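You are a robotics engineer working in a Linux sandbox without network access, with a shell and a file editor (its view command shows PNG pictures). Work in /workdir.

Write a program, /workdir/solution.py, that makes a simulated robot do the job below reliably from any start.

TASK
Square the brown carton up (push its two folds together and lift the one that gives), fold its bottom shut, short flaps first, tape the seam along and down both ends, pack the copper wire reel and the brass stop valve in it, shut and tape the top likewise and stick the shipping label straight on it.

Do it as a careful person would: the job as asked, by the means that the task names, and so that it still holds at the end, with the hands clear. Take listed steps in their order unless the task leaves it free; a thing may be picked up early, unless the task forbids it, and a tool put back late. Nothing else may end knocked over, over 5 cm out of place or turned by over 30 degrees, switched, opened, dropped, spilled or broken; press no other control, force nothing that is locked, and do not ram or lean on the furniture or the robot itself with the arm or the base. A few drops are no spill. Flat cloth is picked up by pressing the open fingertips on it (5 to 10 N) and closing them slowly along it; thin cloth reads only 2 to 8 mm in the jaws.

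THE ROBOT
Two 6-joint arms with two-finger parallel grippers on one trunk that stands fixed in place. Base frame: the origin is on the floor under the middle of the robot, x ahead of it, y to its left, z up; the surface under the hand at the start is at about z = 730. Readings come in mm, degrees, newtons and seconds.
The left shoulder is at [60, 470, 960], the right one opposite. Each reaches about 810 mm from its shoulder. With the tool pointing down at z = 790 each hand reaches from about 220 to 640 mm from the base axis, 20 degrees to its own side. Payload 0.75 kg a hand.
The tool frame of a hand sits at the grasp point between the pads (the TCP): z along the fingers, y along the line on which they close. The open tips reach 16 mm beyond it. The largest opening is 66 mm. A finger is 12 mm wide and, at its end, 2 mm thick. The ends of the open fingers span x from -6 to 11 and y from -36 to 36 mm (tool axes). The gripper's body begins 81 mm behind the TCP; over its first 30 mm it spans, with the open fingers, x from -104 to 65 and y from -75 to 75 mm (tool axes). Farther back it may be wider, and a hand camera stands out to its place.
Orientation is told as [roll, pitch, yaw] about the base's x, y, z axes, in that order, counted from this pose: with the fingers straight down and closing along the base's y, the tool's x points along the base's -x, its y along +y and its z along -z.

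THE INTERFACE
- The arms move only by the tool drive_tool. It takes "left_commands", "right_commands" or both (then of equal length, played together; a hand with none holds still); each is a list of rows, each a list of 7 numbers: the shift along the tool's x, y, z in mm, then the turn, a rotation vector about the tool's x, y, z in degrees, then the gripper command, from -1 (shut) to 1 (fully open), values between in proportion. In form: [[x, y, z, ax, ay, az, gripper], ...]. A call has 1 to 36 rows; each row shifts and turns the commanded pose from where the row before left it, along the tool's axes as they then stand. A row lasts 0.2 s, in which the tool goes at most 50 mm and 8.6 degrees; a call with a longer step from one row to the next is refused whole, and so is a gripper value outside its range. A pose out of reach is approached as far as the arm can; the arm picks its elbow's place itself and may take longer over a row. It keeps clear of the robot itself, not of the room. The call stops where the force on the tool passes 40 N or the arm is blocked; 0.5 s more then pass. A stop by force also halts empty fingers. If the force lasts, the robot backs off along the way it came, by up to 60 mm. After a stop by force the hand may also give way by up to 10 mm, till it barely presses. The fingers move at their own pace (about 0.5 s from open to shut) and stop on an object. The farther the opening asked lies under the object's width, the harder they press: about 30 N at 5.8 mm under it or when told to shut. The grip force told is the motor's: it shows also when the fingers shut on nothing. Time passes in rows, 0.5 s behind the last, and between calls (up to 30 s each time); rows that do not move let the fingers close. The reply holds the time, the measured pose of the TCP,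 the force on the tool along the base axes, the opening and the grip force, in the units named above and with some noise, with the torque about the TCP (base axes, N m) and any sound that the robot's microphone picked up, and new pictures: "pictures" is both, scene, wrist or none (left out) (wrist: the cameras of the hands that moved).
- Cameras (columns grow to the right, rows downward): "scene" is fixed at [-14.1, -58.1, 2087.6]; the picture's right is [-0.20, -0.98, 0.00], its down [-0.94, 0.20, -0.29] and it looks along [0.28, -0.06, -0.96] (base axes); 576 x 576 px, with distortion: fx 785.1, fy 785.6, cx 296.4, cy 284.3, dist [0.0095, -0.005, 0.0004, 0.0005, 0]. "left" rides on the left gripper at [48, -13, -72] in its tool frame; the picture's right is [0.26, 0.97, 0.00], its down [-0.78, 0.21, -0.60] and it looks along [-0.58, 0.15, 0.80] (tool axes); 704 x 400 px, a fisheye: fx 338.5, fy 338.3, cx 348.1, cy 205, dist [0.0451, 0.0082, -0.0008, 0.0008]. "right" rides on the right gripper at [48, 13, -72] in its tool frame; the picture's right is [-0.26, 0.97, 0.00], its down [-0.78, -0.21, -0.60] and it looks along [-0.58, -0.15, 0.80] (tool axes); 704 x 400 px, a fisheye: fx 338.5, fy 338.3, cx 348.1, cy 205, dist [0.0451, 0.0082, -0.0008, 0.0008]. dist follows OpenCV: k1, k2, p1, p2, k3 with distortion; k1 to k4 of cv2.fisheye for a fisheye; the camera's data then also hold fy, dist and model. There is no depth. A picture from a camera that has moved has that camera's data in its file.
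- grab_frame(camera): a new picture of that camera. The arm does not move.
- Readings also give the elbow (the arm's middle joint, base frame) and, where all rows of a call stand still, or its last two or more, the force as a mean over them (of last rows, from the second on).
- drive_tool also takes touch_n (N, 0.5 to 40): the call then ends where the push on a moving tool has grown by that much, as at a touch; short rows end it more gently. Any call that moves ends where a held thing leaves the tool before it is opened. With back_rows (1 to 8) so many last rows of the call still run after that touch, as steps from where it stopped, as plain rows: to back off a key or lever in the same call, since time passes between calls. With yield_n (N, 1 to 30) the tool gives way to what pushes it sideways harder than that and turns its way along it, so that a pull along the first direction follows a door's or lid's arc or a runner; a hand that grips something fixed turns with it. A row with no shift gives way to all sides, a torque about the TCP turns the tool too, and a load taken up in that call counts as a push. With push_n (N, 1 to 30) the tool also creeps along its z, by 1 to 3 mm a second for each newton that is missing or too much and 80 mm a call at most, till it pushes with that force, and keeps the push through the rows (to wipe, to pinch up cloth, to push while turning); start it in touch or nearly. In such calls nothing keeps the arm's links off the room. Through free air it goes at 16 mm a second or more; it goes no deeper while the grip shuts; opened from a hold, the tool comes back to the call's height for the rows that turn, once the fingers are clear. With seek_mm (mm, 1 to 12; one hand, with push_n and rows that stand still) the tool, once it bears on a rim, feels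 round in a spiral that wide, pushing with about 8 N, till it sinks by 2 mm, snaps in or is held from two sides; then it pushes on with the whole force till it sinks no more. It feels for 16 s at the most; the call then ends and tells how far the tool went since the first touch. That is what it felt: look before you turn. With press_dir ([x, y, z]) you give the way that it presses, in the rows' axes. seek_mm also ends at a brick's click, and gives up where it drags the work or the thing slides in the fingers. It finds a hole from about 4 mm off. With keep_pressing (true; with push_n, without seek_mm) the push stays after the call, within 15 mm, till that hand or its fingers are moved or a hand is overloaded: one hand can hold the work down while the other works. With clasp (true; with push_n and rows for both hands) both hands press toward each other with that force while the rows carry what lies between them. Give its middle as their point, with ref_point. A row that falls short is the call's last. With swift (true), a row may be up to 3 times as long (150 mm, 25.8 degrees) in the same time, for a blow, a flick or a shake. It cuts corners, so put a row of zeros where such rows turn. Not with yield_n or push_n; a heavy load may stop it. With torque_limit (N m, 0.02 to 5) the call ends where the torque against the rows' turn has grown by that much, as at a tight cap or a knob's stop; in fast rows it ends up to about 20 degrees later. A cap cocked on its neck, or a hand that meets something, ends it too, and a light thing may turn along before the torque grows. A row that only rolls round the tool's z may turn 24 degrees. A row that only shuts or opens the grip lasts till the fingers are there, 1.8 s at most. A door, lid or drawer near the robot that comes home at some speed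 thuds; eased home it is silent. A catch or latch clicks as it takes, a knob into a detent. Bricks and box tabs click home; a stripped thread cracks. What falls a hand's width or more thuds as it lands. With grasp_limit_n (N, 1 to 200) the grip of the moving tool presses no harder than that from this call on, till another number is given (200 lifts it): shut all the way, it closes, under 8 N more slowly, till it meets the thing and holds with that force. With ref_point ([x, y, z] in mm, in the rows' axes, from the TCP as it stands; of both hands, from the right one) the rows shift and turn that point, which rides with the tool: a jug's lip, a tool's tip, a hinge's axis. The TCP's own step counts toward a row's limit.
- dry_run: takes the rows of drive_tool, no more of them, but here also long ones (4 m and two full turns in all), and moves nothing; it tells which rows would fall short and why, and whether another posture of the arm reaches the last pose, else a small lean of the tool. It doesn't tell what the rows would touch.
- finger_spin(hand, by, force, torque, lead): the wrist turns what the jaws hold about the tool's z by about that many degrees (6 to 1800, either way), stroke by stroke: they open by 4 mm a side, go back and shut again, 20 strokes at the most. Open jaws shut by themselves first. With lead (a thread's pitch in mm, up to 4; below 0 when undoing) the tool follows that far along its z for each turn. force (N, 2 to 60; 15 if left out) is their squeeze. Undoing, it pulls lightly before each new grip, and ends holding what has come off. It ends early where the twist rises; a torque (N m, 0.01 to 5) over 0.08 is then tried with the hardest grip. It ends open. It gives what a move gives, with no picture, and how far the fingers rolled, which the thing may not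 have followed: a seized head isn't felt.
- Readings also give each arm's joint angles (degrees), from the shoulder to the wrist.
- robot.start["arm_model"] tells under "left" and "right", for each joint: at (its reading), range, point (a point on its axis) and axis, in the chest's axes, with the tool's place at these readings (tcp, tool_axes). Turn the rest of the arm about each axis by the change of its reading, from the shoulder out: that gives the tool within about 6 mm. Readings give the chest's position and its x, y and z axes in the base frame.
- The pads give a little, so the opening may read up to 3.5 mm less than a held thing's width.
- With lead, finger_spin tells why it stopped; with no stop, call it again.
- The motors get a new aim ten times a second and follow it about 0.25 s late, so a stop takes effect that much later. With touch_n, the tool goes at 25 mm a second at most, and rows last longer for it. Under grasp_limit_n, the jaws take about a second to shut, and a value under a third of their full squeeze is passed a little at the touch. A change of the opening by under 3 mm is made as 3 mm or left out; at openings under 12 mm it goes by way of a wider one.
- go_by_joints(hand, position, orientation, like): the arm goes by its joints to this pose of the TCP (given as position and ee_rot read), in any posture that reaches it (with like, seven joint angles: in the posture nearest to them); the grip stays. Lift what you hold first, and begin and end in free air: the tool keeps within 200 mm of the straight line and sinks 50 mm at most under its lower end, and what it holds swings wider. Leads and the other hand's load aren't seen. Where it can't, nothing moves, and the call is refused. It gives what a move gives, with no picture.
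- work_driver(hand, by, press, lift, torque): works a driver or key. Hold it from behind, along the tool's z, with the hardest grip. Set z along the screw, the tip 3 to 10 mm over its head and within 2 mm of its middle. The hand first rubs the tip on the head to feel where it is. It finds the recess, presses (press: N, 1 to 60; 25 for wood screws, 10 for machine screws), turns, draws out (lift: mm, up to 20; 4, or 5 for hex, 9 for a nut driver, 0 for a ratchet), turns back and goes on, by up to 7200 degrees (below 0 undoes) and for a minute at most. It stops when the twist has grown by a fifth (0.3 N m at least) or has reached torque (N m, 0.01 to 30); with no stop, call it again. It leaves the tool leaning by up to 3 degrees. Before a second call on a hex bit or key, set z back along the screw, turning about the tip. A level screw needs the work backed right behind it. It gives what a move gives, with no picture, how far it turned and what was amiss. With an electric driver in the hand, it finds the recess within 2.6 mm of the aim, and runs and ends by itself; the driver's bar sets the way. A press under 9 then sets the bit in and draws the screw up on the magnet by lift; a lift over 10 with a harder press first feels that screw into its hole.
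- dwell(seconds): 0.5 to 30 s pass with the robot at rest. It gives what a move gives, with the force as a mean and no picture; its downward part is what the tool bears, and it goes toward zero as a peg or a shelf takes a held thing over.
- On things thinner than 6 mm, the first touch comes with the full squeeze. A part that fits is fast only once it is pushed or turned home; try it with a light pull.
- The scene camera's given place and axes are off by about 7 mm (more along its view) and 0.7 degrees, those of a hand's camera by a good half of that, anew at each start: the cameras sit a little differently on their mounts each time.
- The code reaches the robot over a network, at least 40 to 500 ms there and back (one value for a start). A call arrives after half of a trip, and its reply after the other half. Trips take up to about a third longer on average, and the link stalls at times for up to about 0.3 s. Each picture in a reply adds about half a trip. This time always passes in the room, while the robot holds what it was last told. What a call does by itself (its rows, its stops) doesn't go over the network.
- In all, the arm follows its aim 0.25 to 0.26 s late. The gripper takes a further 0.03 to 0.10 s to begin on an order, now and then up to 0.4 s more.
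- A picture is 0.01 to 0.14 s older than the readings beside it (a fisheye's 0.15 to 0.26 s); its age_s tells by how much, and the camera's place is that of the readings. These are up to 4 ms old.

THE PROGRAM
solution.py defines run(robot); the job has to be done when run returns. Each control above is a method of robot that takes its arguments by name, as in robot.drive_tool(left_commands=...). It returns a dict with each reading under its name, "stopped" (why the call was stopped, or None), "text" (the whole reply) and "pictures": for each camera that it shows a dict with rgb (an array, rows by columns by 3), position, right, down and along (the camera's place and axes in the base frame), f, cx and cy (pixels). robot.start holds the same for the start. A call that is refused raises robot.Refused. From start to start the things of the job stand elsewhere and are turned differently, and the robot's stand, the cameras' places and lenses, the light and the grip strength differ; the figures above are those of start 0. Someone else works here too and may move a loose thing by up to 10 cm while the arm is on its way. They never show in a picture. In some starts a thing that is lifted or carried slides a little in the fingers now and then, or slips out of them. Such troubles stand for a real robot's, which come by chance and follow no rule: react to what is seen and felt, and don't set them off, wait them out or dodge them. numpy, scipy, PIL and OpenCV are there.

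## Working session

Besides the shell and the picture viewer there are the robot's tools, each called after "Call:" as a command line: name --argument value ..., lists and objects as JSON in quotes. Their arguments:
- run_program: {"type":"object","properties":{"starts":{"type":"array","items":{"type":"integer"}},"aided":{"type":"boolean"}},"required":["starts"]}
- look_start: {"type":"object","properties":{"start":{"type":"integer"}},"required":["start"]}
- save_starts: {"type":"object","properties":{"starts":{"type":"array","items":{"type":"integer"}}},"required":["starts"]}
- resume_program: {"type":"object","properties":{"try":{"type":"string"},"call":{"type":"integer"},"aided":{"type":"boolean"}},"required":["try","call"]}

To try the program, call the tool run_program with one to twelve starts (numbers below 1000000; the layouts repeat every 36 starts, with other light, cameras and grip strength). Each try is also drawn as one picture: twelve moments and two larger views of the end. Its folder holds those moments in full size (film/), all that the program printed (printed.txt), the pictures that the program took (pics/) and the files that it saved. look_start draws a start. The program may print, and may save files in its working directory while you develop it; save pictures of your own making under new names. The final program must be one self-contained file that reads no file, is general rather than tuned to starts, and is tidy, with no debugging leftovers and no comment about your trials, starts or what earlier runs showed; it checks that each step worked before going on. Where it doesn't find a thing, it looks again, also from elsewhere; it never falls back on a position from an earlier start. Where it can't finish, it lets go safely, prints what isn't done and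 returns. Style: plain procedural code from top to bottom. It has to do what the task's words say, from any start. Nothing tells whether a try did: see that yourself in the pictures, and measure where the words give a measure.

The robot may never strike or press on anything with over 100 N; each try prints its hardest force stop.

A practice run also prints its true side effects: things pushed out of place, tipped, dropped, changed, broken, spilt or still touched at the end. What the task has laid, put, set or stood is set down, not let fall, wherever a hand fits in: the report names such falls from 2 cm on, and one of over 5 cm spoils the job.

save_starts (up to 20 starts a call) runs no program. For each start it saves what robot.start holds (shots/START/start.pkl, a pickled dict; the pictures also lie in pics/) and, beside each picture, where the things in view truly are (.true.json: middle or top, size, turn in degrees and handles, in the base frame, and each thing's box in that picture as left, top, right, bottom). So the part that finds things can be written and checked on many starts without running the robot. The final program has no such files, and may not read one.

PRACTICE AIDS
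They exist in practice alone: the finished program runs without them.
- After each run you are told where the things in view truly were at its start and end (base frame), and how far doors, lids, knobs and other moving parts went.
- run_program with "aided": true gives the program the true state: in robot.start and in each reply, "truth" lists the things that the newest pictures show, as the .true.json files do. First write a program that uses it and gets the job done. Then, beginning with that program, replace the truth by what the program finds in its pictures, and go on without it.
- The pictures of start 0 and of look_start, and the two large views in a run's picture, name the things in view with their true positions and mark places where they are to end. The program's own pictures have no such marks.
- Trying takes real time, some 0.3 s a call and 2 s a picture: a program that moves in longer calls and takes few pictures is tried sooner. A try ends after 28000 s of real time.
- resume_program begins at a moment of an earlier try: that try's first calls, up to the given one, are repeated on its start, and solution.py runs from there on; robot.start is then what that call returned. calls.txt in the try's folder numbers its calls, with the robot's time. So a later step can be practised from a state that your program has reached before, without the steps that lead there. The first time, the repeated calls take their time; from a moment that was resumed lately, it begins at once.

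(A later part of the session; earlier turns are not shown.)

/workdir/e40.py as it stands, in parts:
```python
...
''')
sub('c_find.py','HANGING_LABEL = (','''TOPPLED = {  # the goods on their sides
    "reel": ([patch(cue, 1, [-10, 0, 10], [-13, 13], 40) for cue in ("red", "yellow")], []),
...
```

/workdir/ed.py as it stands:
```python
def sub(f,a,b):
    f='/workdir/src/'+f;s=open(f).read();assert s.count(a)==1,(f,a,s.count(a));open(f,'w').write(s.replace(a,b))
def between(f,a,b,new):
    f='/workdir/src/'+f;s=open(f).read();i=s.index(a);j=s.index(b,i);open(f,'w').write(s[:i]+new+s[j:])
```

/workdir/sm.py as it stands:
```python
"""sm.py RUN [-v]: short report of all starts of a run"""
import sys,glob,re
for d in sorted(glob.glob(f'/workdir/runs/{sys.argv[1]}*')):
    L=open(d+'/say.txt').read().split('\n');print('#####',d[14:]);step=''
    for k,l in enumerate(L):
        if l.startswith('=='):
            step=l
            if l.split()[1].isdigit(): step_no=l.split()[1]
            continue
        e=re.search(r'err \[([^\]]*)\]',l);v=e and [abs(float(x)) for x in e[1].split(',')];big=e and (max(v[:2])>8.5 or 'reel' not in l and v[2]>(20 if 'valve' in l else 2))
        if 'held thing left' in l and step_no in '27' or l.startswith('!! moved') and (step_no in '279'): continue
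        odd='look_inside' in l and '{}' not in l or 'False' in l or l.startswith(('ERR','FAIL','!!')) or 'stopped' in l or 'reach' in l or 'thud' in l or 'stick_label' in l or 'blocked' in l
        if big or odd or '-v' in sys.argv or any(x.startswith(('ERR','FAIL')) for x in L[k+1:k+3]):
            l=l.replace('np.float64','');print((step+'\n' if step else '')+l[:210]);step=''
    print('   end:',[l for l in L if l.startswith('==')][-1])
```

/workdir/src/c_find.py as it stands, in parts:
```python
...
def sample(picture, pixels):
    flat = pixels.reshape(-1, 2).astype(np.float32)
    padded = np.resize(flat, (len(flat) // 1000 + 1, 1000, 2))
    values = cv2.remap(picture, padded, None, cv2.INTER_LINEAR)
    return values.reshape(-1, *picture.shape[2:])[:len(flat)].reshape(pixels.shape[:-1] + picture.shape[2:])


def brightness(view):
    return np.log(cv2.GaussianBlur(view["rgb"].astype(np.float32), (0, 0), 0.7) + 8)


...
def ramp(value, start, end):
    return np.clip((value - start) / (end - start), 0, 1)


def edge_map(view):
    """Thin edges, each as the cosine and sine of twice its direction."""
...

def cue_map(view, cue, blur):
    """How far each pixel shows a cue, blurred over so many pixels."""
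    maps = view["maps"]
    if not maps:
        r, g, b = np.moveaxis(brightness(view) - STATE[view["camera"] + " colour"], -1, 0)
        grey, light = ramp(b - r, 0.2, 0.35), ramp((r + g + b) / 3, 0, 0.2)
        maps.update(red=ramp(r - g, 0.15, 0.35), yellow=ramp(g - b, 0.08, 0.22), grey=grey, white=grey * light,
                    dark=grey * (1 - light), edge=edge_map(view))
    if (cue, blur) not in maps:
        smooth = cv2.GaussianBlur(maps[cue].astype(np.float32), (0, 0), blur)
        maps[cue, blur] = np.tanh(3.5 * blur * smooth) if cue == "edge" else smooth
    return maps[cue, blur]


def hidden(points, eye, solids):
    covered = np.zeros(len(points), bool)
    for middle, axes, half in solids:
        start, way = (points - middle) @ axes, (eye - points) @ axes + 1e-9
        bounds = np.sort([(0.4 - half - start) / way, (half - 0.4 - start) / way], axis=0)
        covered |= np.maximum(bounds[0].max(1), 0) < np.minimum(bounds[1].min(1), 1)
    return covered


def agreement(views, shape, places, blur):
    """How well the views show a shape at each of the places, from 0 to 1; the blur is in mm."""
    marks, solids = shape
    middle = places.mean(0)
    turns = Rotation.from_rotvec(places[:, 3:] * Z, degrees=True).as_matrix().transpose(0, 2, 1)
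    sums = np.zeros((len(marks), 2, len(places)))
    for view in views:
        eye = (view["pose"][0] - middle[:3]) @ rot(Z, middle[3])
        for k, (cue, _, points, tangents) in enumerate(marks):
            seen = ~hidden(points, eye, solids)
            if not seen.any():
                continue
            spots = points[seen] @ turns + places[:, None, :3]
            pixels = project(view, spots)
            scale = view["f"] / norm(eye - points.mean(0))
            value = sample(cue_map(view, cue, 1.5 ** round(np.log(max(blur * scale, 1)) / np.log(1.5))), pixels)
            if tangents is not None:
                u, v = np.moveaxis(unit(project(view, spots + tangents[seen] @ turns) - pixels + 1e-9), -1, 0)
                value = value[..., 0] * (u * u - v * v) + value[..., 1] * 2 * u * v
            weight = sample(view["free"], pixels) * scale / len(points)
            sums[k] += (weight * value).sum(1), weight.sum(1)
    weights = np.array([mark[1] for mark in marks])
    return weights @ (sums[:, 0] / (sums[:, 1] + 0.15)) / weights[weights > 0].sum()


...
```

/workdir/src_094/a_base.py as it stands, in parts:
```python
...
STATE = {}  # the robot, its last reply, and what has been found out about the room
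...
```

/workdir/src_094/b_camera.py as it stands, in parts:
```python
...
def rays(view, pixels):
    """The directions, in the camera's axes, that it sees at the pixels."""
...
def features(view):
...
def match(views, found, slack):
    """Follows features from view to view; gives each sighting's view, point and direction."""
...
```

Call:
run_program --starts '[7,8,9,10,11,12,13,14]' --aided true

```text
start 7: the simulator could not run this start; take another

start 8: the program ran to its end; ended at 1559 s after 549 calls; force stops 0; side effects: none; picture: runs/095_start8/film.png
truly, at the start (base frame, mm): brown carton middle [493.0, -123.0, 732.0], turned -104.0 degrees; copper wire reel middle [417.0, 96.0, 749.0], turned -7.0 degrees; brown carton inside top [450.0, -112.0, 808.0], turned -104.0 degrees; brass stop valve middle [327.0, 80.0, 750.0], turned -10.0 degrees; shipping label middle [544.0, 120.0, 805.0], turned -95.0 degrees; brown carton back bottom flap middle [370.0, -246.0, 741.0], turned to 0.0 degrees (shut 90.0, open 0.0); brown carton front bottom flap middle [407.0, -101.0, 732.0], turned to 0.0 degrees (shut 90.0, open 0.0); terminal block middle [407.0, 283.0, 748.0], turned -90.0 degrees; brown carton left bottom flap middle [419.0, -68.0, 738.0], turned to 0.0 degrees (shut 90.0, open 0.0); brown carton back wall middle [456.0, -268.0, 741.0], turned to 178.0 degrees (shut 90.0, open 0.0); brown carton left wall middle [501.0, -89.0, 738.0], turned to 2.0 degrees (shut 90.0, open 0.0); label feeder middle [570.0, 118.0, 767.0], turned -95.0 degrees; shaft cap middle [469.0, 325.0, 746.0], turned -90.0 degrees; terminal cover middle [531.0, 286.0, 751.0], turned -90.0 degrees; thumb nut middle [407.0, 380.0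, 747.0], turned 90.0 degrees; thumb nut middle [469.0, 380.0, 747.0], turned 90.0 degrees
truly, at the end (base frame, mm): brown carton middle [445.0, -149.0, 732.0], turned -104.0 degrees; copper wire reel middle [417.0, 96.0, 749.0], turned -7.0 degrees; brown carton inside top [401.0, -139.0, 808.0], turned -104.0 degrees; brass stop valve middle [327.0, 80.0, 750.0], turned -10.0 degrees; shipping label middle [544.0, 120.0, 805.0], turned -95.0 degrees; brown carton back wall middle [409.0, -295.0, 741.0], turned to 178.0 degrees (shut 90.0, open 0.0); brown carton left wall middle [453.0, -115.0, 738.0], turned to 2.0 degrees (shut 90.0, open 0.0); brown carton back bottom flap middle [323.0, -274.0, 741.0], turned to 0.0 degrees (shut 90.0, open 0.0); brown carton back top flap middle [496.0, -316.0, 741.0], turned to 0.0 degrees (shut 90.0, open 0.0); brown carton front bottom flap middle [358.0, -128.0, 732.0], turned to 0.0 degrees (shut 90.0, open 0.0); brown carton front top flap middle [531.0, -170.0, 732.0], turned to 0.0 degrees (shut 90.0, open 0.0); brown carton left bottom flap middle [371.0, -95.0, 738.0], turned to 0.0 degrees (shut 90.0, open 0.0); brown carton left top flap middle [536.0, -135.0, 738.0], turned to 0.0 degrees (shut 90.0, open 0.0); red tape gun middle [516.0, -480.0, 759.0], turned -5.0 degrees; ball bearing middle [407.0, 435.0, 745.0], turned -90.0 degrees; ball bearing middle [469.0, 435.0, 745.0], turned -90.0 degrees
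truly, parts that move: brown carton back bottom flap turns from 90 (shut) to 0 (open) degrees: 0 at the start, 0 to 0 on the way, 0 at the end; brown carton front bottom flap turns from 90 (shut) to 0 (open) degrees: 0 at the start, 0 to 0 on the way, 0 at the end; brown carton left bottom flap turns from 90 (shut) to 0 (open) degrees: 0 at the start, 0 to 0 on the way, 0 at the end; brown carton back wall turns from 90 (shut) to 0 (open) degrees: 178 at the start, 178 to 178 on the way, 178 at the end; brown carton left wall turns from 90 (shut) to 0 (open) degrees: 2 at the start, 2 to 2 on the way, 2 at the end; brown carton back top flap turns from 90 (shut) to 0 (open) degrees: 0 at the start, 0 to 0 on the way, 0 at the end; brown carton front top flap turns from 90 (shut) to 0 (open) degrees: 0 at the start, 0 to 0 on the way, 0 at the end; brown carton left top flap turns from 90 (shut) to 0 (open) degrees: 0 at the start, 0 to 0 on the way, 0 at the end

start 9: the program ran to its end; ended at 1327 s after 470 calls; force stops 2, the hardest at 40 N; side effects: none; picture: runs/095_start9/film.png
truly, at the start (base frame, mm): copper wire reel middle [426.0, 228.0, 749.0], turned 5.0 degrees; brown carton inside top [391.0, -46.0, 808.0], turned -102.0 degrees; brass stop valve middle [396.0, 148.0, 750.0], turned -146.0 degrees; shipping label middle [581.0, 180.0, 805.0], turned -71.0 degrees; brown carton front bottom flap middle [347.0, -36.0, 732.0], turned to 0.0 degrees (shut 90.0, open 0.0); brown carton left bottom flap middle [359.0, -3.0, 738.0], turned to 0.0 degrees (shut 90.0, open 0.0); brown carton back bottom flap middle [315.0, -182.0, 741.0], turned to 0.0 degrees (shut 90.0, open 0.0); brown carton left wall middle [442.0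, -21.0, 738.0], turned to 2.0 degrees (shut 90.0, open 0.0); brown carton back wall middle [402.0, -202.0, 741.0], turned to 178.0 degrees (shut 90.0, open 0.0); brown carton left top flap middle [525.0, -39.0, 738.0], turned to 0.0 degrees (shut 90.0, open 0.0); brown carton front top flap middle [521.0, -74.0, 732.0], turned to 0.0 degrees (shut 90.0, open 0.0); brown carton back top flap middle [489.0, -221.0, 741.0], turned to 0.0 degrees (shut 90.0, open 0.0); terminal block middle [407.0, 383.0, 748.0], turned -90.0 degrees; label feeder middle [605.0, 189.0, 767.0], turned -71.0 degrees; terminal cover middle [531.0, 386.0, 751.0], turned -90.0 degrees; shaft cap middle [469.0, 425.0, 746.0], turned -90.0 degrees
truly, at the end (base frame, mm): brown carton middle [391.0, -81.0, 782.0], turned 7.0 degrees; shipping label middle [402.0, -126.0, 835.0], turned -83.0 degrees; thumb nut middle [407.0, 480.0, 747.0], turned 90.0 degrees; thumb nut middle [469.0, 480.0, 747.0], turned 90.0 degrees; ball bearing middle [407.0, 535.0, 745.0], turned -90.0 degrees; shaft cap middle [469.0, 425.0, 746.0], turned -90.0 degrees; terminal block middle [407.0, 383.0, 748.0], turned -90.0 degrees; ball bearing middle [469.0, 535.0, 745.0], turned -90.0 degrees; thumb nut middle [531.0, 480.0, 747.0], turned 90.0 degrees; motor parts board middle [500.0, 452.0, 735.0], turned -90.0 degrees; terminal cover middle [531.0, 386.0, 751.0], turned -90.0 degrees; red tape gun middle [507.0, -411.0, 759.0], turned 13.0 degrees; shaft sleeve middle [531.0, 535.0, 745.0], turned -90.0 degrees; capacitor middle [593.0, 425.0, 766.0], turned -90.0 degrees; brown carton back top flap middle [406.0, -195.0, 833.0], turned to 90.2 degrees (shut 90.0, open 0.0); thumb nut middle [593.0, 480.0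, 747.0], turned 90.0 degrees
truly, parts that move: brown carton front bottom flap turns from 90 (shut) to 0 (open) degrees: 0 at the start, -1.5 to 90.7 on the way, 90 at the end; brown carton left bottom flap turns from 90 (shut) to 0 (open) degrees: 0 at the start, 0 to 160.5 on the way, 89.7 at the end; brown carton back bottom flap turns from 90 (shut) to 0 (open) degrees: 0 at the start, 0 to 91 on the way, 90 at the end; brown carton left wall turns from 90 (shut) to 0 (open) degrees: 2 at the start, 2 to 135 on the way, 89.3 at the end; brown carton back wall turns from 90 (shut) to 0 (open) degrees: 178 at the start, 45 to 178 on the way, 90.7 at the end; brown carton left top flap turns from 90 (shut) to 0 (open) degrees: 0 at the start, 0 to 147 on the way, 93.1 at the end; brown carton front top flap turns from 90 (shut) to 0 (open) degrees: 0 at the start, -51.5 to 90.9 on the way, 90.5 at the end; brown carton back top flap turns from 90 (shut) to 0 (open) degrees: 0 at the start, -54.8 to 91.2 on the way, 90.2 at the end

start 10: the simulator could not run this start; take another

start 11: the simulator could not run this start; take another

start 12: the program ran to its end; ended at 593 s after 237 calls; force stops 5, the hardest at 41 N; side effects: none; picture: runs/095_start12/film.png
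truly, at the start (base frame, mm): brown carton middle [352.0, -12.0, 732.0], turned -73.0 degrees; copper wire reel middle [316.0, 343.0, 749.0], turned -80.0 degrees; brown carton inside top [310.0, -25.0, 808.0], turned -73.0 degrees; brass stop valve middle [311.0, 241.0, 750.0], turned -148.0 degrees; shipping label middle [479.0, 286.0, 805.0], turned -121.0 degrees; brown carton front bottom flap middle [267.0, -38.0, 732.0], turned to 0.0 degrees (shut 90.0, open 0.0); brown carton left bottom flap middle [261.0, -3.0, 738.0], turned to 0.0 degrees (shut 90.0, open 0.0); brown carton left wall middle [342.0, 22.0, 738.0], turned to 2.0 degrees (shut 90.0, open 0.0); brown carton back bottom flap middle [310.0, -181.0, 741.0], turned to 0.0 degrees (shut 90.0, open 0.0); brown carton back wall middle [396.0, -156.0, 741.0], turned to 178.0 degrees (shut 90.0, open 0.0); brown carton left top flap middle [424.0, 46.0, 738.0], turned to 0.0 degrees (shut 90.0, open 0.0); brown carton front top flap middle [437.0, 13.0, 732.0], turned to 0.0 degrees (shut 90.0, open 0.0); brown carton back top flap middle [481.0, -130.0, 741.0], turned to 0.0 degrees (shut 90.0, open 0.0); label feeder middle [501.0, 272.0, 767.0], turned -121.0 degrees; terminal block middle [357.0, 433.0, 748.0], turned -90.0 degrees; red tape gun middle [437.0, -321.0, 759.0], turned -3.0 degrees
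truly, at the end (base frame, mm): brown carton middle [373.0, 15.0, 732.0], turned -94.0 degrees; copper wire reel middle [316.0, 343.0, 749.0], turned -80.0 degrees; brown carton inside top [328.0, 18.0, 808.0], turned -94.0 degrees; brass stop valve middle [311.0, 241.0, 750.0], turned -148.0 degrees; shipping label middle [479.0, 286.0, 805.0], turned -121.0 degrees; brown carton right wall middle [361.0, -170.0, 734.0], turned to 2.0 degrees (shut 90.0, open 0.0); brown carton left wall middle [375.0, 50.0, 738.0], turned to 2.0 degrees (shut 90.0, open 0.0); brown carton right bottom flap middle [276.0, -164.0, 734.0], turned to 0.0 degrees (shut 90.0, open 0.0); brown carton left bottom flap middle [290.0, 55.0, 738.0], turned to 0.0 degrees (shut 90.0, open 0.0); brown carton back wall middle [363.0, -134.0, 741.0], turned to 178.0 degrees (shut 90.0, open 0.0); red tape gun middle [437.0, -321.0, 759.0], turned -3.0 degrees; brown carton right top flap middle [446.0, -175.0, 734.0], turned to 0.0 degrees (shut 90.0, open 0.0); brown carton left top flap middle [460.0, 45.0, 738.0], turned to 0.0 degrees (shut 90.0, open 0.0); brown carton back bottom flap middle [275.0, -129.0, 741.0], turned to 0.0 degrees (shut 90.0, open 0.0); brown carton front bottom flap middle [284.0, 21.0, 732.0], turned to 0.1 degrees (shut 90.0, open 0.0); brown carton back top flap middle [452.0, -140.0, 741.0], turned to 0.0 degrees (shut 90.0, open 0.0)
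truly, parts that move: brown carton front bottom flap turns from 90 (shut) to 0 (open) degrees: 0 at the start, 0 to 0.1 on the way, 0.1 at the end; brown carton left bottom flap turns from 90 (shut) to 0 (open) degrees: 0 at the start, 0 to 0 on the way, 0 at the end; brown carton left wall turns from 90 (shut) to 0 (open) degrees: 2 at the start, 2 to 2 on the way, 2 at the end; brown carton back bottom flap turns from 90 (shut) to 0 (open) degrees: 0 at the start, 0 to 0 on the way, 0 at the end; brown carton back wall turns from 90 (shut) to 0 (open) degrees: 178 at the start, 178 to 178 on the way, 178 at the end; brown carton left top flap turns from 90 (shut) to 0 (open) degrees: 0 at the start, 0 to 0 on the way, 0 at the end; brown carton front top flap turns from 90 (shut) to 0 (open) degrees: 0 at the start, 0 to 0 on the way, 0 at the end; brown carton back top flap turns from 90 (shut) to 0 (open) degrees: 0 at the start, 0 to 0 on the way, 0 at the end

start 13: the simulator could not run this start; take another

start 14: the program ran to its end; ended at 1186 s after 359 calls; force stops 0; side effects: none; picture: runs/095_start14/film.png
truly, at the start (base frame, mm): brown carton middle [420.0, -80.0, 732.0], turned -90.0 degrees; copper wire reel middle [420.0, 150.0, 749.0], turned -29.0 degrees; brown carton inside top [375.0, -80.0, 808.0], turned -90.0 degrees; brass stop valve middle [315.0, 93.0, 750.0], turned 111.0 degrees; shipping label middle [515.0, 155.0, 805.0], turned -90.0 degrees; label feeder middle [541.0, 155.0, 767.0], turned -90.0 degrees; terminal block middle [357.0, 333.0, 748.0], turned -90.0 degrees; terminal cover middle [481.0, 336.0, 751.0], turned -90.0 degrees; brown carton left bottom flap middle [335.0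, -45.0, 738.0], turned to 0.0 degrees (shut 90.0, open 0.0); brown carton front bottom flap middle [331.0, -80.0, 732.0], turned to 0.0 degrees (shut 90.0, open 0.0); shaft cap middle [419.0, 375.0, 746.0], turned -90.0 degrees; brown carton back bottom flap middle [331.0, -230.0, 741.0], turned to 0.0 degrees (shut 90.0, open 0.0); brown carton left wall middle [420.0, -45.0, 738.0], turned to 2.0 degrees (shut 90.0, open 0.0); speed knob middle [543.0, 320.0, 748.0], turned -90.0 degrees; brown carton back wall middle [420.0, -230.0, 741.0], turned to 178.0 degrees (shut 90.0, open 0.0); capacitor middle [543.0, 375.0, 766.0], turned -90.0 degrees
truly, at the end (base frame, mm): brown carton middle [390.0, -75.0, 782.0], turned 10.0 degrees; shipping label middle [400.0, -124.0, 835.0], turned -81.0 degrees; red tape gun middle [451.0, -453.0, 759.0], turned 7.0 degrees; thumb nut middle [419.0, 430.0, 747.0], turned 90.0 degrees; ball bearing middle [419.0, 485.0, 745.0], turned -90.0 degrees; thumb nut middle [357.0, 430.0, 747.0], turned 90.0 degrees; ball bearing middle [357.0, 485.0, 745.0], turned -90.0 degrees; thumb nut middle [481.0, 430.0, 747.0], turned 90.0 degrees; shaft cap middle [419.0, 375.0, 746.0], turned -90.0 degrees; motor parts board middle [450.0, 402.0, 735.0], turned -90.0 degrees; capacitor middle [543.0, 375.0, 766.0], turned -90.0 degrees; terminal block middle [357.0, 333.0, 748.0], turned -90.0 degrees; terminal cover middle [481.0, 336.0, 751.0], turned -90.0 degrees; thumb nut middle [543.0, 430.0, 747.0], turned 90.0 degrees; brown carton back top flap middle [406.0, -189.0, 833.0], turned to 90.1 degrees (shut 90.0, open 0.0); brown carton back wall middle [413.0, -227.0, 782.0], turned to 89.1 degrees (shut 90.0, open 0.0)
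truly, parts that move: brown carton left bottom flap turns from 90 (shut) to 0 (open) degrees: 0 at the start, 0 to 149.5 on the way, 89.7 at the end; brown carton front bottom flap turns from 90 (shut) to 0 (open) degrees: 0 at the start, -1.5 to 90.6 on the way, 90 at the end; brown carton back bottom flap turns from 90 (shut) to 0 (open) degrees: 0 at the start, 0 to 90.8 on the way, 90 at the end; brown carton left wall turns from 90 (shut) to 0 (open) degrees: 2 at the start, 2 to 135 on the way, 90.9 at the end; brown carton back wall turns from 90 (shut) to 0 (open) degrees: 178 at the start, 45 to 178 on the way, 89.1 at the end; brown carton back top flap turns from 90 (shut) to 0 (open) degrees: 0 at the start, -56.8 to 91 on the way, 90.1 at the end; brown carton front top flap turns from 90 (shut) to 0 (open) degrees: 0 at the start, -50.2 to 90.7 on the way, 90.3 at the end; brown carton left top flap turns from 90 (shut) to 0 (open) degrees: 0 at the start, 0 to 144.8 on the way, 90 at the end
```

```bash
cd /workdir; python3 sm.py 095
```

```text
##### 095_start10
   end: == 0 call 2 t2.0
##### 095_start11
== 0 call 2 t1.7
   spot gun [ 454. -452.    6.] err [10.2, 5.5, 0.7] sc 0.81
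   end: == 1 call 33 t64.8
##### 095_start12
== 1 call 33 t70.4
   #55 t139.6 stopped in row 6 (right hand): the force on the tool passed its limit at 40 N (the readings are from after the stop); th 
!! a move was cut short (stopped in row 6 (right hand): the force on the tool passed its limit at 40 N (the readi [('erect', 1889), ('square_up', 1563), ('go', 281)]
== t1 call 57 t142.1
   #100 t250.1 stopped in row 6 (right hand): the force on the tool passed its limit at 40 N (the readings are from after the stop); th 
!! a move was cut short (stopped in row 6 (right hand): the force on the tool passed its limit at 40 N (the readi [('erect', 1889), ('square_up', 1563), ('go', 281)]
== t2 call 102 t252.4
   #145 t367.6 stopped in row 7 (left hand): the force on the tool passed its limit at 40 N (the readings are from after the stop); the 
!! a move was cut short (stopped in row 7 (left hand): the force on the tool passed its limit at 40 N (the readin [('erect', 1889), ('square_up', 1563), ('go', 281)]
== t3 call 147 t370.0
   #190 t476.6 stopped in row 7 (right hand): the force on the tool passed its limit at 41 N (the readings are from after the stop); th 
!! a move was cut short (stopped in row 7 (right hand): the force on the tool passed its limit at 41 N (the readi [('erect', 1889), ('square_up', 1563), ('go', 281)]
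== t4 call 192 t479.1
   #235 t590.9 stopped in row 5 (right hand): the force on the tool passed its limit at 40 N (the readings are from after the stop); th 
!! a move was cut short (stopped in row 5 (right hand): the force on the tool passed its limit at 40 N (the readi [('erect', 1889), ('square_up', 1563), ('go', 281)]
== t5 call 237 t593.2
ERR KeyboardInterrupt() [('accomplish', 1942), ('print', 2059)]
   end: == err call 237 t593.2
##### 095_start13
   end: == 0 call 2 t1.8
##### 095_start14
== 6 call 199 t641.8
!! moved #214 brass stop valve [423.0, -106.0, 757.0] 119.0 -> [392.0, -125.0, 750.0] 119.0 tilt 91 hand 46
   look_inside #217 {'valve': [-8.0, 15.0, 120]} [(0.11), (0.42)] true [([420.0, 150.0, 749.0], 0), ([392.0, -125.0, 750.0], 91)]
   look_inside #247 {'reel': [20.0, -42.0, 5], 'valve': [-9.0, 18.0, 120]} [(0.72), (0.43)] true [([432.0, -177.0, 755.0], 6), ([392.0, -125.0, 750.0], 91)]
== 10 call 342 t1095.2
   stick_label #358 [1.5, 1.0, 0.0, 0.0] sc 0.82 true [400.0, -124.0, 835.0] -81.0
   end: == 11 call 359 t1186.1
##### 095_start7
   end: == 0 call 2 t1.8
##### 095_start8
== 1 call 33 t60.8
   spot flat carton [ 436. -154. -103.] err [-8.8, -5.0, 0.7] sc 0.34
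   spot flat carton [ 436. -153. -103.] err [-8.8, -4.3, 0.8] sc 0.35
!! the carton would not slide to where there is room [('erect', 1888), ('make_room', 1551)]
== t1 call 113 t327.2
   spot flat carton [ 436. -154. -103.] err [-9.2, -5.0, 0.7] sc 0.35
   spot flat carton [ 436. -154. -103.] err [-8.8, -4.6, 0.8] sc 0.36
!! the carton would not slide to where there is room [('erect', 1888), ('make_room', 1551)]
== t2 call 222 t646.4
   spot flat carton [ 436. -154. -103.] err [-9.2, -5.0, 0.9] sc 0.34
   spot flat carton [ 436. -154. -103.] err [-8.8, -5.0, 0.6] sc 0.34
!! the carton would not slide to where there is room [('erect', 1888), ('make_room', 1551)]
== t3 call 331 t952.2
   spot flat carton [ 436. -154. -103.] err [-8.8, -4.6, 0.9] sc 0.33
   spot flat carton [ 436. -154. -103.] err [-8.8, -4.6, 0.7] sc 0.35
   spot flat carton [ 436. -153. -103.] err [-9.2, -4.3, 0.8] sc 0.33
   spot flat carton [ 436. -154. -103.] err [-8.8, -5.0, 0.9] sc 0.33
!! the carton would not slide to where there is room [('erect', 1888), ('make_room', 1551)]
== t4 call 440 t1256.2
   spot flat carton [ 436. -154. -103.] err [-8.8, -4.6, 0.7] sc 0.36
   spot flat carton [ 436. -154. -103.] err [-8.8, -4.6, 0.8] sc 0.34
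   spot flat carton [ 436. -154. -103.] err [-8.8, -4.6, 0.8] sc 0.34
!! the carton would not slide to where there is room [('erect', 1888), ('make_room', 1551)]
== t5 call 549 t1557.4
ERR KeyboardInterrupt() [('accomplish', 1942), ('print', 2059)]
   end: == err call 549 t1557.4
##### 095_start9
== 1 call 33 t64.4
   #66 t154.8 stopped in row 4 (left hand): the force on the tool passed its limit at 40 N (the readings are from after the stop); the 
!! a move was cut short (stopped in row 4 (left hand): the force on the tool passed its limit at 40 N (the readin [('erect', 1889), ('square_up', 1563), ('go', 281)]
== t1 call 68 t157.1
   #111 t243.1 stopped in row 4 (left hand): the force on the tool passed its limit at 40 N (the readings are from after the stop); the 
!! a move was cut short (stopped in row 4 (left hand): the force on the tool passed its limit at 40 N (the readin [('erect', 1889), ('square_up', 1563), ('go', 281)]
== 6 call 295 t780.9
   look_inside #327 {'valve': [19.0, 34.0, 126]} [(0.25), (0.87)] true [([426.0, 228.0, 749.0], 0), ([422.0, -106.0, 756.0], 4)]
   look_inside #357 {'valve': [19.0, 34.0, -48], 'reel': [-21.0, -40.0, 5]} [(0.7), (0.86)] true [([385.0, -182.0, 755.0], 6), ([422.0, -106.0, 756.0], 4)]
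== 8 call 381 t1019.4
   spot gun [ 508. -406.   16.] err [1.8, 3.9, 2.6] sc 0.73
== 10 call 453 t1243.0
   stick_label #469 [4.0, 6.0, 0.0, 0.6] sc 0.71 true [402.0, -126.0, 835.0] -83.0
   end: == 11 call 470 t1327.2
```

```bash
cd /workdir && free -m; cat /sys/fs/cgroup/memory.max /sys/fs/cgroup/memory.peak /sys/fs/cgroup/memory.events 2>/dev/null; df -h /workdir | tail -1; for s in 7 8 9 10 11 12 13 14; do echo "--- $s"; ls -l --time-style=full-iso runs/095_start$s | awk '{print substr($7,1,8),$5,$9}' | sort | sed -n '2,3p;$p' | tr '\n' ' '; echo; tail -3 runs/095_start$s/printed.txt 2>/dev/null| cut -c1-200; done
```

```text
               total        used        free      shared  buff/cache   available
Mem:            3984         351        3525          13         336        3633
Swap:              0           0           0
/dev/vda        252G  3.9G   78G   5% /
--- 7
07:55:11 98949 solution.py 07:55:12 0 printed.txt 08:08:55 146 say.txt 
--- 8
00:00:00 1116950 film.png 00:00:00 12683 calls.txt 08:38:38 4096 film 
--- 9
00:00:00 10765 calls.txt 00:00:00 1247790 film.png 08:33:58 4096 film 
--- 10
07:56:15 98949 solution.py 07:56:16 0 printed.txt 07:57:26 4096 pics 
--- 11
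07:55:11 98949 solution.py 07:55:12 0 printed.txt 08:11:12 429 say.txt 
--- 12
00:00:00 1209939 film.png 00:00:00 5329 calls.txt 08:23:30 4096 film 
--- 13
07:55:11 0 printed.txt 07:55:11 98949 solution.py 07:56:11 4096 pics 
--- 14
00:00:00 1142912 film.png 00:00:00 8153 calls.txt 08:31:54 4096 film 
```

```bash
cd /workdir && dmesg 2>/dev/null | grep -i -E "oom|killed" | tail; cat src/b_camera.py; cat runs/095_start7/say.txt runs/095_start11/say.txt; ls -la runs/002*  2>/dev/null| head -3; ls -d runs/*start2*
```

```text
# ---------------------------------------------------------------- cameras

def project(view, points):
    """The pixels at which a view shows the points."""
    x, y, z = np.moveaxis((points - view["pose"][0]) @ view["pose"][1], -1, 0)
    k = view["dist"]
    if view["model"] == "fisheye":
        r = np.hypot(x, y) + 1e-9
        t = np.minimum(np.arctan2(r, z), 1.5)
        scale = t * np.polyval([*k[3::-1], 1], t * t) / r
    else:
        z = np.maximum(z, 1)
        r2 = np.minimum((x * x + y * y) / z**2, 1)
        scale = (1 + r2 * (k[0] + r2 * k[1])) / z
    return np.stack([view["cx"] + view["f"] * x * scale, view["cy"] + view["fy"] * y * scale], -1)


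def rays(view, pixels):
    """The directions, in the camera's axes, that it sees at the pixels."""
    d = (pixels - [view["cx"], view["cy"]]) / [view["f"], view["fy"]]
    t = r = norm(d) + 1e-9
    fisheye = view["model"] == "fisheye"
    for _ in range(8):
        t = r / np.polyval([*view["dist"][3 if fisheye else 1::-1], 1], t * t)
    t = t if fisheye else np.arctan(t)
    return np.column_stack([d * (np.sin(t) / r)[:, None], np.cos(t)])


def displaced(pose, error):
    return pose[0] + error[:3], Rotation.from_rotvec(error[3:], degrees=True).as_matrix() @ pose[1]


def camera_pose(view, errors):
    """Where a view was truly taken from. The errors are those of each arm's joints, shoulder and camera mount,
    and those of the scene camera, six of each."""
    if view["camera"] == "scene":
        return displaced(view["given"], errors[36:])
    hand = view["camera"]
    offset, shoulder, mount = errors[:36].reshape(2, 3, 6)[HANDS.index(hand)]
    p, axes = forward(hand, view["joints"][hand], SHOULDER[hand])
    mount = displaced((axes.T @ (view["given"][0] - p), axes.T @ view["given"][1]), mount)
    p, axes = forward(hand, view["joints"][hand] + offset, displaced(SHOULDER[hand], shoulder))
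    return p + axes @ mount[0], axes @ mount[1]


def adopt(errors):
    STATE["errors"] = errors
    for hand, (offset, shoulder, _) in zip(HANDS, errors[:36].reshape(2, 3, 6)):
        ARM[hand].update(offset=offset, shoulder=displaced(SHOULDER[hand], shoulder))


def corners(solids):
    return [middle + (shell(-1, 1, -1, 1, -1, 1, 0.5) * half) @ axes.T for middle, axes, half in solids]


def blot(free, view, parts):
    """Takes the outlines of the parts out of a picture's mask."""
    for part in parts:
        part = part[unit(part - view["pose"][0]) @ view["pose"][1][:, 2] > 0.1]
        if len(part) > 2:
            cv2.fillConvexPoly(free, cv2.convexHull(project(view, part).astype(np.int32)), 0)
    return free


def unhidden(view):
    """The part of a picture that neither arm covers."""
    free = np.ones(view["rgb"].shape[:2], np.uint8)
    for hand in HANDS:
        q = view["joints"][hand] + ARM[hand]["offset"]
        p, axes = forward(hand, q)
        parts = [finger[k:k + 12] for finger in fingers(view["jaws"][hand]) for k in range(0, 24, 6)]
        parts += [shell(-28, 28, *sorted([s * view["jaws"][hand] / 2, s * (view["jaws"][hand] / 2 + 22)]), -70, -48, 8)
                  for s in (1, -1)]
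        blot(free, view, [part @ axes.T + p for part in parts + ARM[hand]["carried"]])
        if hand != view["camera"]:
            blot(free, view, corners(arm_solids(hand, q)[1:]))
    return cv2.erode(free, np.ones((13, 13)), borderValue=0)


def settle_view(view):
    view["pose"] = camera_pose(view, STATE["errors"])
    view["free"] = unhidden(view)
    return view


def photograph(*cameras):
    views = []
    for camera in cameras:
        picture = call("grab_frame", camera=camera)["pictures"][camera]
        u, _, v = np.linalg.svd(np.column_stack([picture["right"], picture["down"], picture["along"]]))
        views.append(settle_view(dict(picture, camera=camera, maps={}, given=(np.array(picture["position"]), u @ v),
                                      joints={hand: read_joints(hand) for hand in HANDS},
                                      jaws={hand: opening(hand) for hand in HANDS})))
    return views


def features(view):
    sift = cv2.SIFT_create(contrastThreshold=0.012)
    grey = cv2.resize(cv2.cvtColor(view["rgb"], cv2.COLOR_RGB2GRAY), None, fx=2, fy=2, interpolation=cv2.INTER_CUBIC)
    points, marks = sift.detectAndCompute(grey, cv2.resize(view["free"], None, fx=2, fy=2))
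    best = [k for k in np.argsort([-point.response for point in points]) if 2.5 < points[k].size < 24][:1000]
    if not best:
        return np.zeros((0, 3)), np.zeros((0, 128))
    pixels = (np.array([points[k].pt for k in best]) - 0.75) / 2
    return rays(view, pixels), np.sqrt(marks[best] / marks[best].sum(1, keepdims=True))


def match(views, found, slack):
    """Follows features from view to view; gives each sighting's view, point and direction."""
    first = np.cumsum([0] + [len(directions) for directions, _ in found])
    links = [np.zeros((2, 0), int)]
    for i, j in zip(*np.triu_indices(len(views), 1)):
        base = views[j]["pose"][0] - views[i]["pose"][0]
        if norm(base) < 20 or min(len(found[i][0]), len(found[j][0])) < 2:
            continue
        a, b = (found[k][0] @ views[k]["pose"][1].T for k in (i, j))
        possible = (np.abs(unit(np.cross(base, a)) @ b.T) < slack) & ((a @ base)[:, None] > b @ base)
        unlike = np.where(possible, 1 - found[i][1] @ found[j][1].T, 1)
        partner, (least, second) = unlike.argmin(1), np.partition(unlike, 1, axis=1)[:, :2].T
        good = np.flatnonzero((least < np.minimum(0.55 * second, 0.1))
                              & (unlike.argmin(0)[partner] == np.arange(len(a))))
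        if len(good) < 12:
            continue
        pa, pb = found[i][0][good], found[j][0][partner[good]]
        agree = cv2.findEssentialMat(pa[:, :2] / pa[:, 2:], pb[:, :2] / pb[:, 2:], np.eye(3), cv2.RANSAC, 0.999, 0.005)[1]
        if agree is not None and (agree > 0).sum() >= 10:
            good = good[agree.ravel() > 0]
            links.append(np.array([first[i] + good, first[j] + partner[good]]))
    links = np.hstack(links)
    track = connected_components(coo_matrix((np.ones(links.shape[1]), links), (first[-1], first[-1])), False)[1]
    seen = np.bincount(track)[track] >= 2
    return (np.repeat(np.arange(len(views)), np.diff(first))[seen], np.unique(track[seen], return_inverse=True)[1],
            np.vstack([directions for directions, _ in found])[seen])


def total(index, values):
    sums = np.zeros((index.max() + 1, *values.shape[1:]))
    np.add.at(sums, index, values)
    return sums


def adjust(views, sightings, errors, tolerances):
    """Bundle adjustment of the errors; also gives by how many pixels each sighting misses."""
    camera, point, direction = sightings
    likely = np.r_[np.tile(np.r_[0.7, 0.4, 0.4, 2, 1.2, 1.8, np.repeat([2, 0.3, 4, 0.3], 3)], 2), np.repeat([6, 0.5], 3)]
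    cloud = None
    for tolerance in tolerances:
        (p, axes), *nudged = [[np.array(part) for part in zip(*[camera_pose(view, errors + nudge) for view in views])]
                              for nudge in 1e-3 * np.eye(43, 42, -1)]
        motion = 1e3 * np.stack([np.hstack([p2 - p, Rotation.from_matrix(axes2 @ axes.transpose(0, 2, 1)).as_rotvec()])
                                 for p2, axes2 in nudged], -1)
        ray = np.einsum("nij,nj->ni", axes[camera], direction)
        if cloud is None:
            across = np.eye(3) - ray[:, :, None] * ray[:, None]
            cloud = np.linalg.solve(total(point, across) + 1e-4 * np.eye(3),
                                    total(point, across @ p[camera, :, None]) + 1e-4 * np.c_[[600, 0, TABLE]])[..., 0]
        sight = cloud[point] - p[camera]
        miss = 340 * (unit(sight) - ray)
        weight = (1 / (tolerance**2 + norm(miss)**2))[:, None, None]
        by_point = 340 * (np.eye(3) - unit(sight)[:, :, None] * unit(sight)[:, None]) / norm(sight)[:, None, None]
        by_error = np.concatenate([-by_point, 340 * np.cross(np.eye(3), ray[:, None])], 2) @ motion[camera]
        both = np.concatenate([by_error, miss[:, :, None]], 2)
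        coupling = total(point, weight * by_point @ both)
        solved = np.linalg.solve(total(point, weight * by_point @ by_point) + 1e-5 * np.eye(3), coupling)
        normal = (weight * both).reshape(-1, 43).T @ both.reshape(-1, 43)
        normal -= coupling.reshape(-1, 43).T @ solved.reshape(-1, 43)
        step = -np.linalg.solve(normal[:42, :42] + np.diag(likely**-2), normal[:42, 42] + errors / likely**2)
        errors, cloud = errors + step, cloud - solved @ np.r_[step, 1]
    return errors, norm(miss)


def calibrate(views):
    """Finds the errors of the joints' readings and of the cameras' mounts from what the views have in common."""
    found = [features(view) for view in views]
    for slack, tolerances in ((0.15, (20, 20, 10, 5, 3, 2, 1, 1)), (0.01, (3, 2, 1, 1, 0.7, 0.7))):
        sightings = match(views, found, slack)
        if len(sightings[0]) < 100:
            return False
        errors, miss = adjust(views, sightings, STATE["errors"], tolerances)
        adopt(errors)
        for view in views:
            settle_view(view)
    agreeing = np.bincount(sightings[0][miss < 1], minlength=len(views))
    return all(sum(n > 20 for n, view in zip(agreeing, views) if view["camera"] == hand) >= 5 for hand in HANDS)
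== 0 call 2 t1.8
   spot flat carton [ 386. -122.  -80.] err [0.0, 3.3, 1.1] sc 0.68
   spot reel [376. 210.   0.] err [-3.4, 2.6, -62.0] sc 0.76
== 0 call 2 t1.7
   spot flat carton [426. -75. -90.] err [6.2, 5.4, 0.4] sc 0.68
   spot reel [295.  82.   0.] err [3.1, 3.9, -86.0] sc 0.74
   spot valve [481.  64.  -3.] err [3.8, 5.5, -6.0] sc 0.73
   spot gun [ 454. -452.    6.] err [10.2, 5.5, 0.7] sc 0.81
   spot label [518. 161. -90.] err [3.3, 6.3, 0.3] sc 0.83
== 1 call 33 t64.8
   work_place #33 [ 415. -110.    0.] m25
   standing_place #33 [ 395. -140.   25.] m18
runs/036_start2
runs/053_start21
runs/053_start23
runs/053_start24
runs/053_start25
runs/053_start26
runs/072_start2
```

```bash
cd /workdir && export OMP_NUM_THREADS=1 OPENBLAS_NUM_THREADS=1; cat > e41.py <<'E'
from ed import *
between('c_find.py','def cue_map(','def hidden(','''def cue_at(view, cue, blur, pixels):
    """How far the pixels show a cue, blurred over so many pixels. The maps are kept as bytes."""
    maps, blurred = view["maps"], view.setdefault("blurred", {})
    if not maps:
        r, g, b = np.moveaxis(brightness(view) - STATE[view["camera"] + " colour"], -1, 0)
        grey, light = ramp(b - r, 0.2, 0.35), ramp((r + g + b) / 3, 0, 0.2)
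        cues = dict(red=ramp(r - g, 0.15, 0.35), yellow=ramp(g - b, 0.08, 0.22), grey=grey, white=grey * light,
                    dark=grey * (1 - light), edge=edge_map(view))
        maps.update({name: np.round(127 * values).astype(np.int8) for name, values in cues.items()})
    if (cue, blur) not in blurred:
        smooth = cv2.GaussianBlur(maps[cue] / np.float32(127), (0, 0), blur)
        blurred[cue, blur] = (128.5 + 127 * (np.tanh(3.5 * blur * smooth) if cue == "edge" else smooth)).astype(np.uint8)
    return sample(blurred[cue, blur], pixels) / np.float32(127) - 128 / 127


''')
sub('c_find.py','value = sample(cue_map(view, cue, 1.5 ** round(np.log(max(blur * scale, 1)) / np.log(1.5))), pixels)','value = cue_at(view, cue, 1.5 ** round(np.log(max(blur * scale, 1)) / np.log(1.5)), pixels)')
between('b_camera.py','def features(','def match(','''def features(view):
    """The directions and the looks of a view's strongest features; they are sought strip by strip, to spare memory."""
    sift, found = cv2.SIFT_create(contrastThreshold=0.012), []
    grey = cv2.resize(cv2.cvtColor(view["rgb"], cv2.COLOR_RGB2GRAY), None, fx=2, fy=2, interpolation=cv2.INTER_CUBIC)
    free = cv2.resize(view["free"], None, fx=2, fy=2)
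    for start in range(0, grey.shape[1], 352):
        left = max(start - 48, 0)
        points, marks = sift.detectAndCompute(grey[:, left:start + 400], free[:, left:start + 400])
        found += [[point.response, left + point.pt[0], point.pt[1], *marks[k]] for k, point in enumerate(points)
                  if 2.5 < point.size < 24 and start <= left + point.pt[0] < start + 352]
    best = np.array(sorted(found, reverse=True)[:1000], np.float32).reshape(-1, 131)
    return rays(view, (best[:, 1:3] - 0.75) / 2), np.sqrt(best[:, 3:] / best[:, 3:].sum(1, keepdims=True))


''')
E
python3 e41.py; python3 t41.py
```

```text
import peak 86 MB now 87 cpu 0.7
load 20 peak 123 MB now 123 cpu 1.3
sift peak 208 MB now 129 cpu 1.9
True [ 0.6  0.  -0.1 -0.7 -1.   1.6 -1.4  2.4 -0.4  0.   0.  -0.1]
calibrate peak 254 MB now 202 cpu 24.5
colours peak 254 MB now 202 cpu 24.6
flat carton [420.  -81.4 730.  -90.4] 0.686 peak 254 MB now 201 cpu 48.2
reel [421.1 148.9 730.    0. ] 0.720 peak 266 MB now 201 cpu 49.2
valve [315.4  92.6 730.  115.7] 0.787 peak 266 MB now 200 cpu 52.6
gun [ 441.8 -459.7  730.     4.6] 0.823 peak 274 MB now 200 cpu 58.9
label [516.2 153.1 730.  -90.3] 0.876 peak 274 MB now 200 cpu 62.2
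work peak 274 MB now 200 cpu 62.2
stand peak 274 MB now 200 cpu 62.9
sq peak 274 MB now 200 cpu 68.9
pack peak 274 MB now 200 cpu 69.1
```

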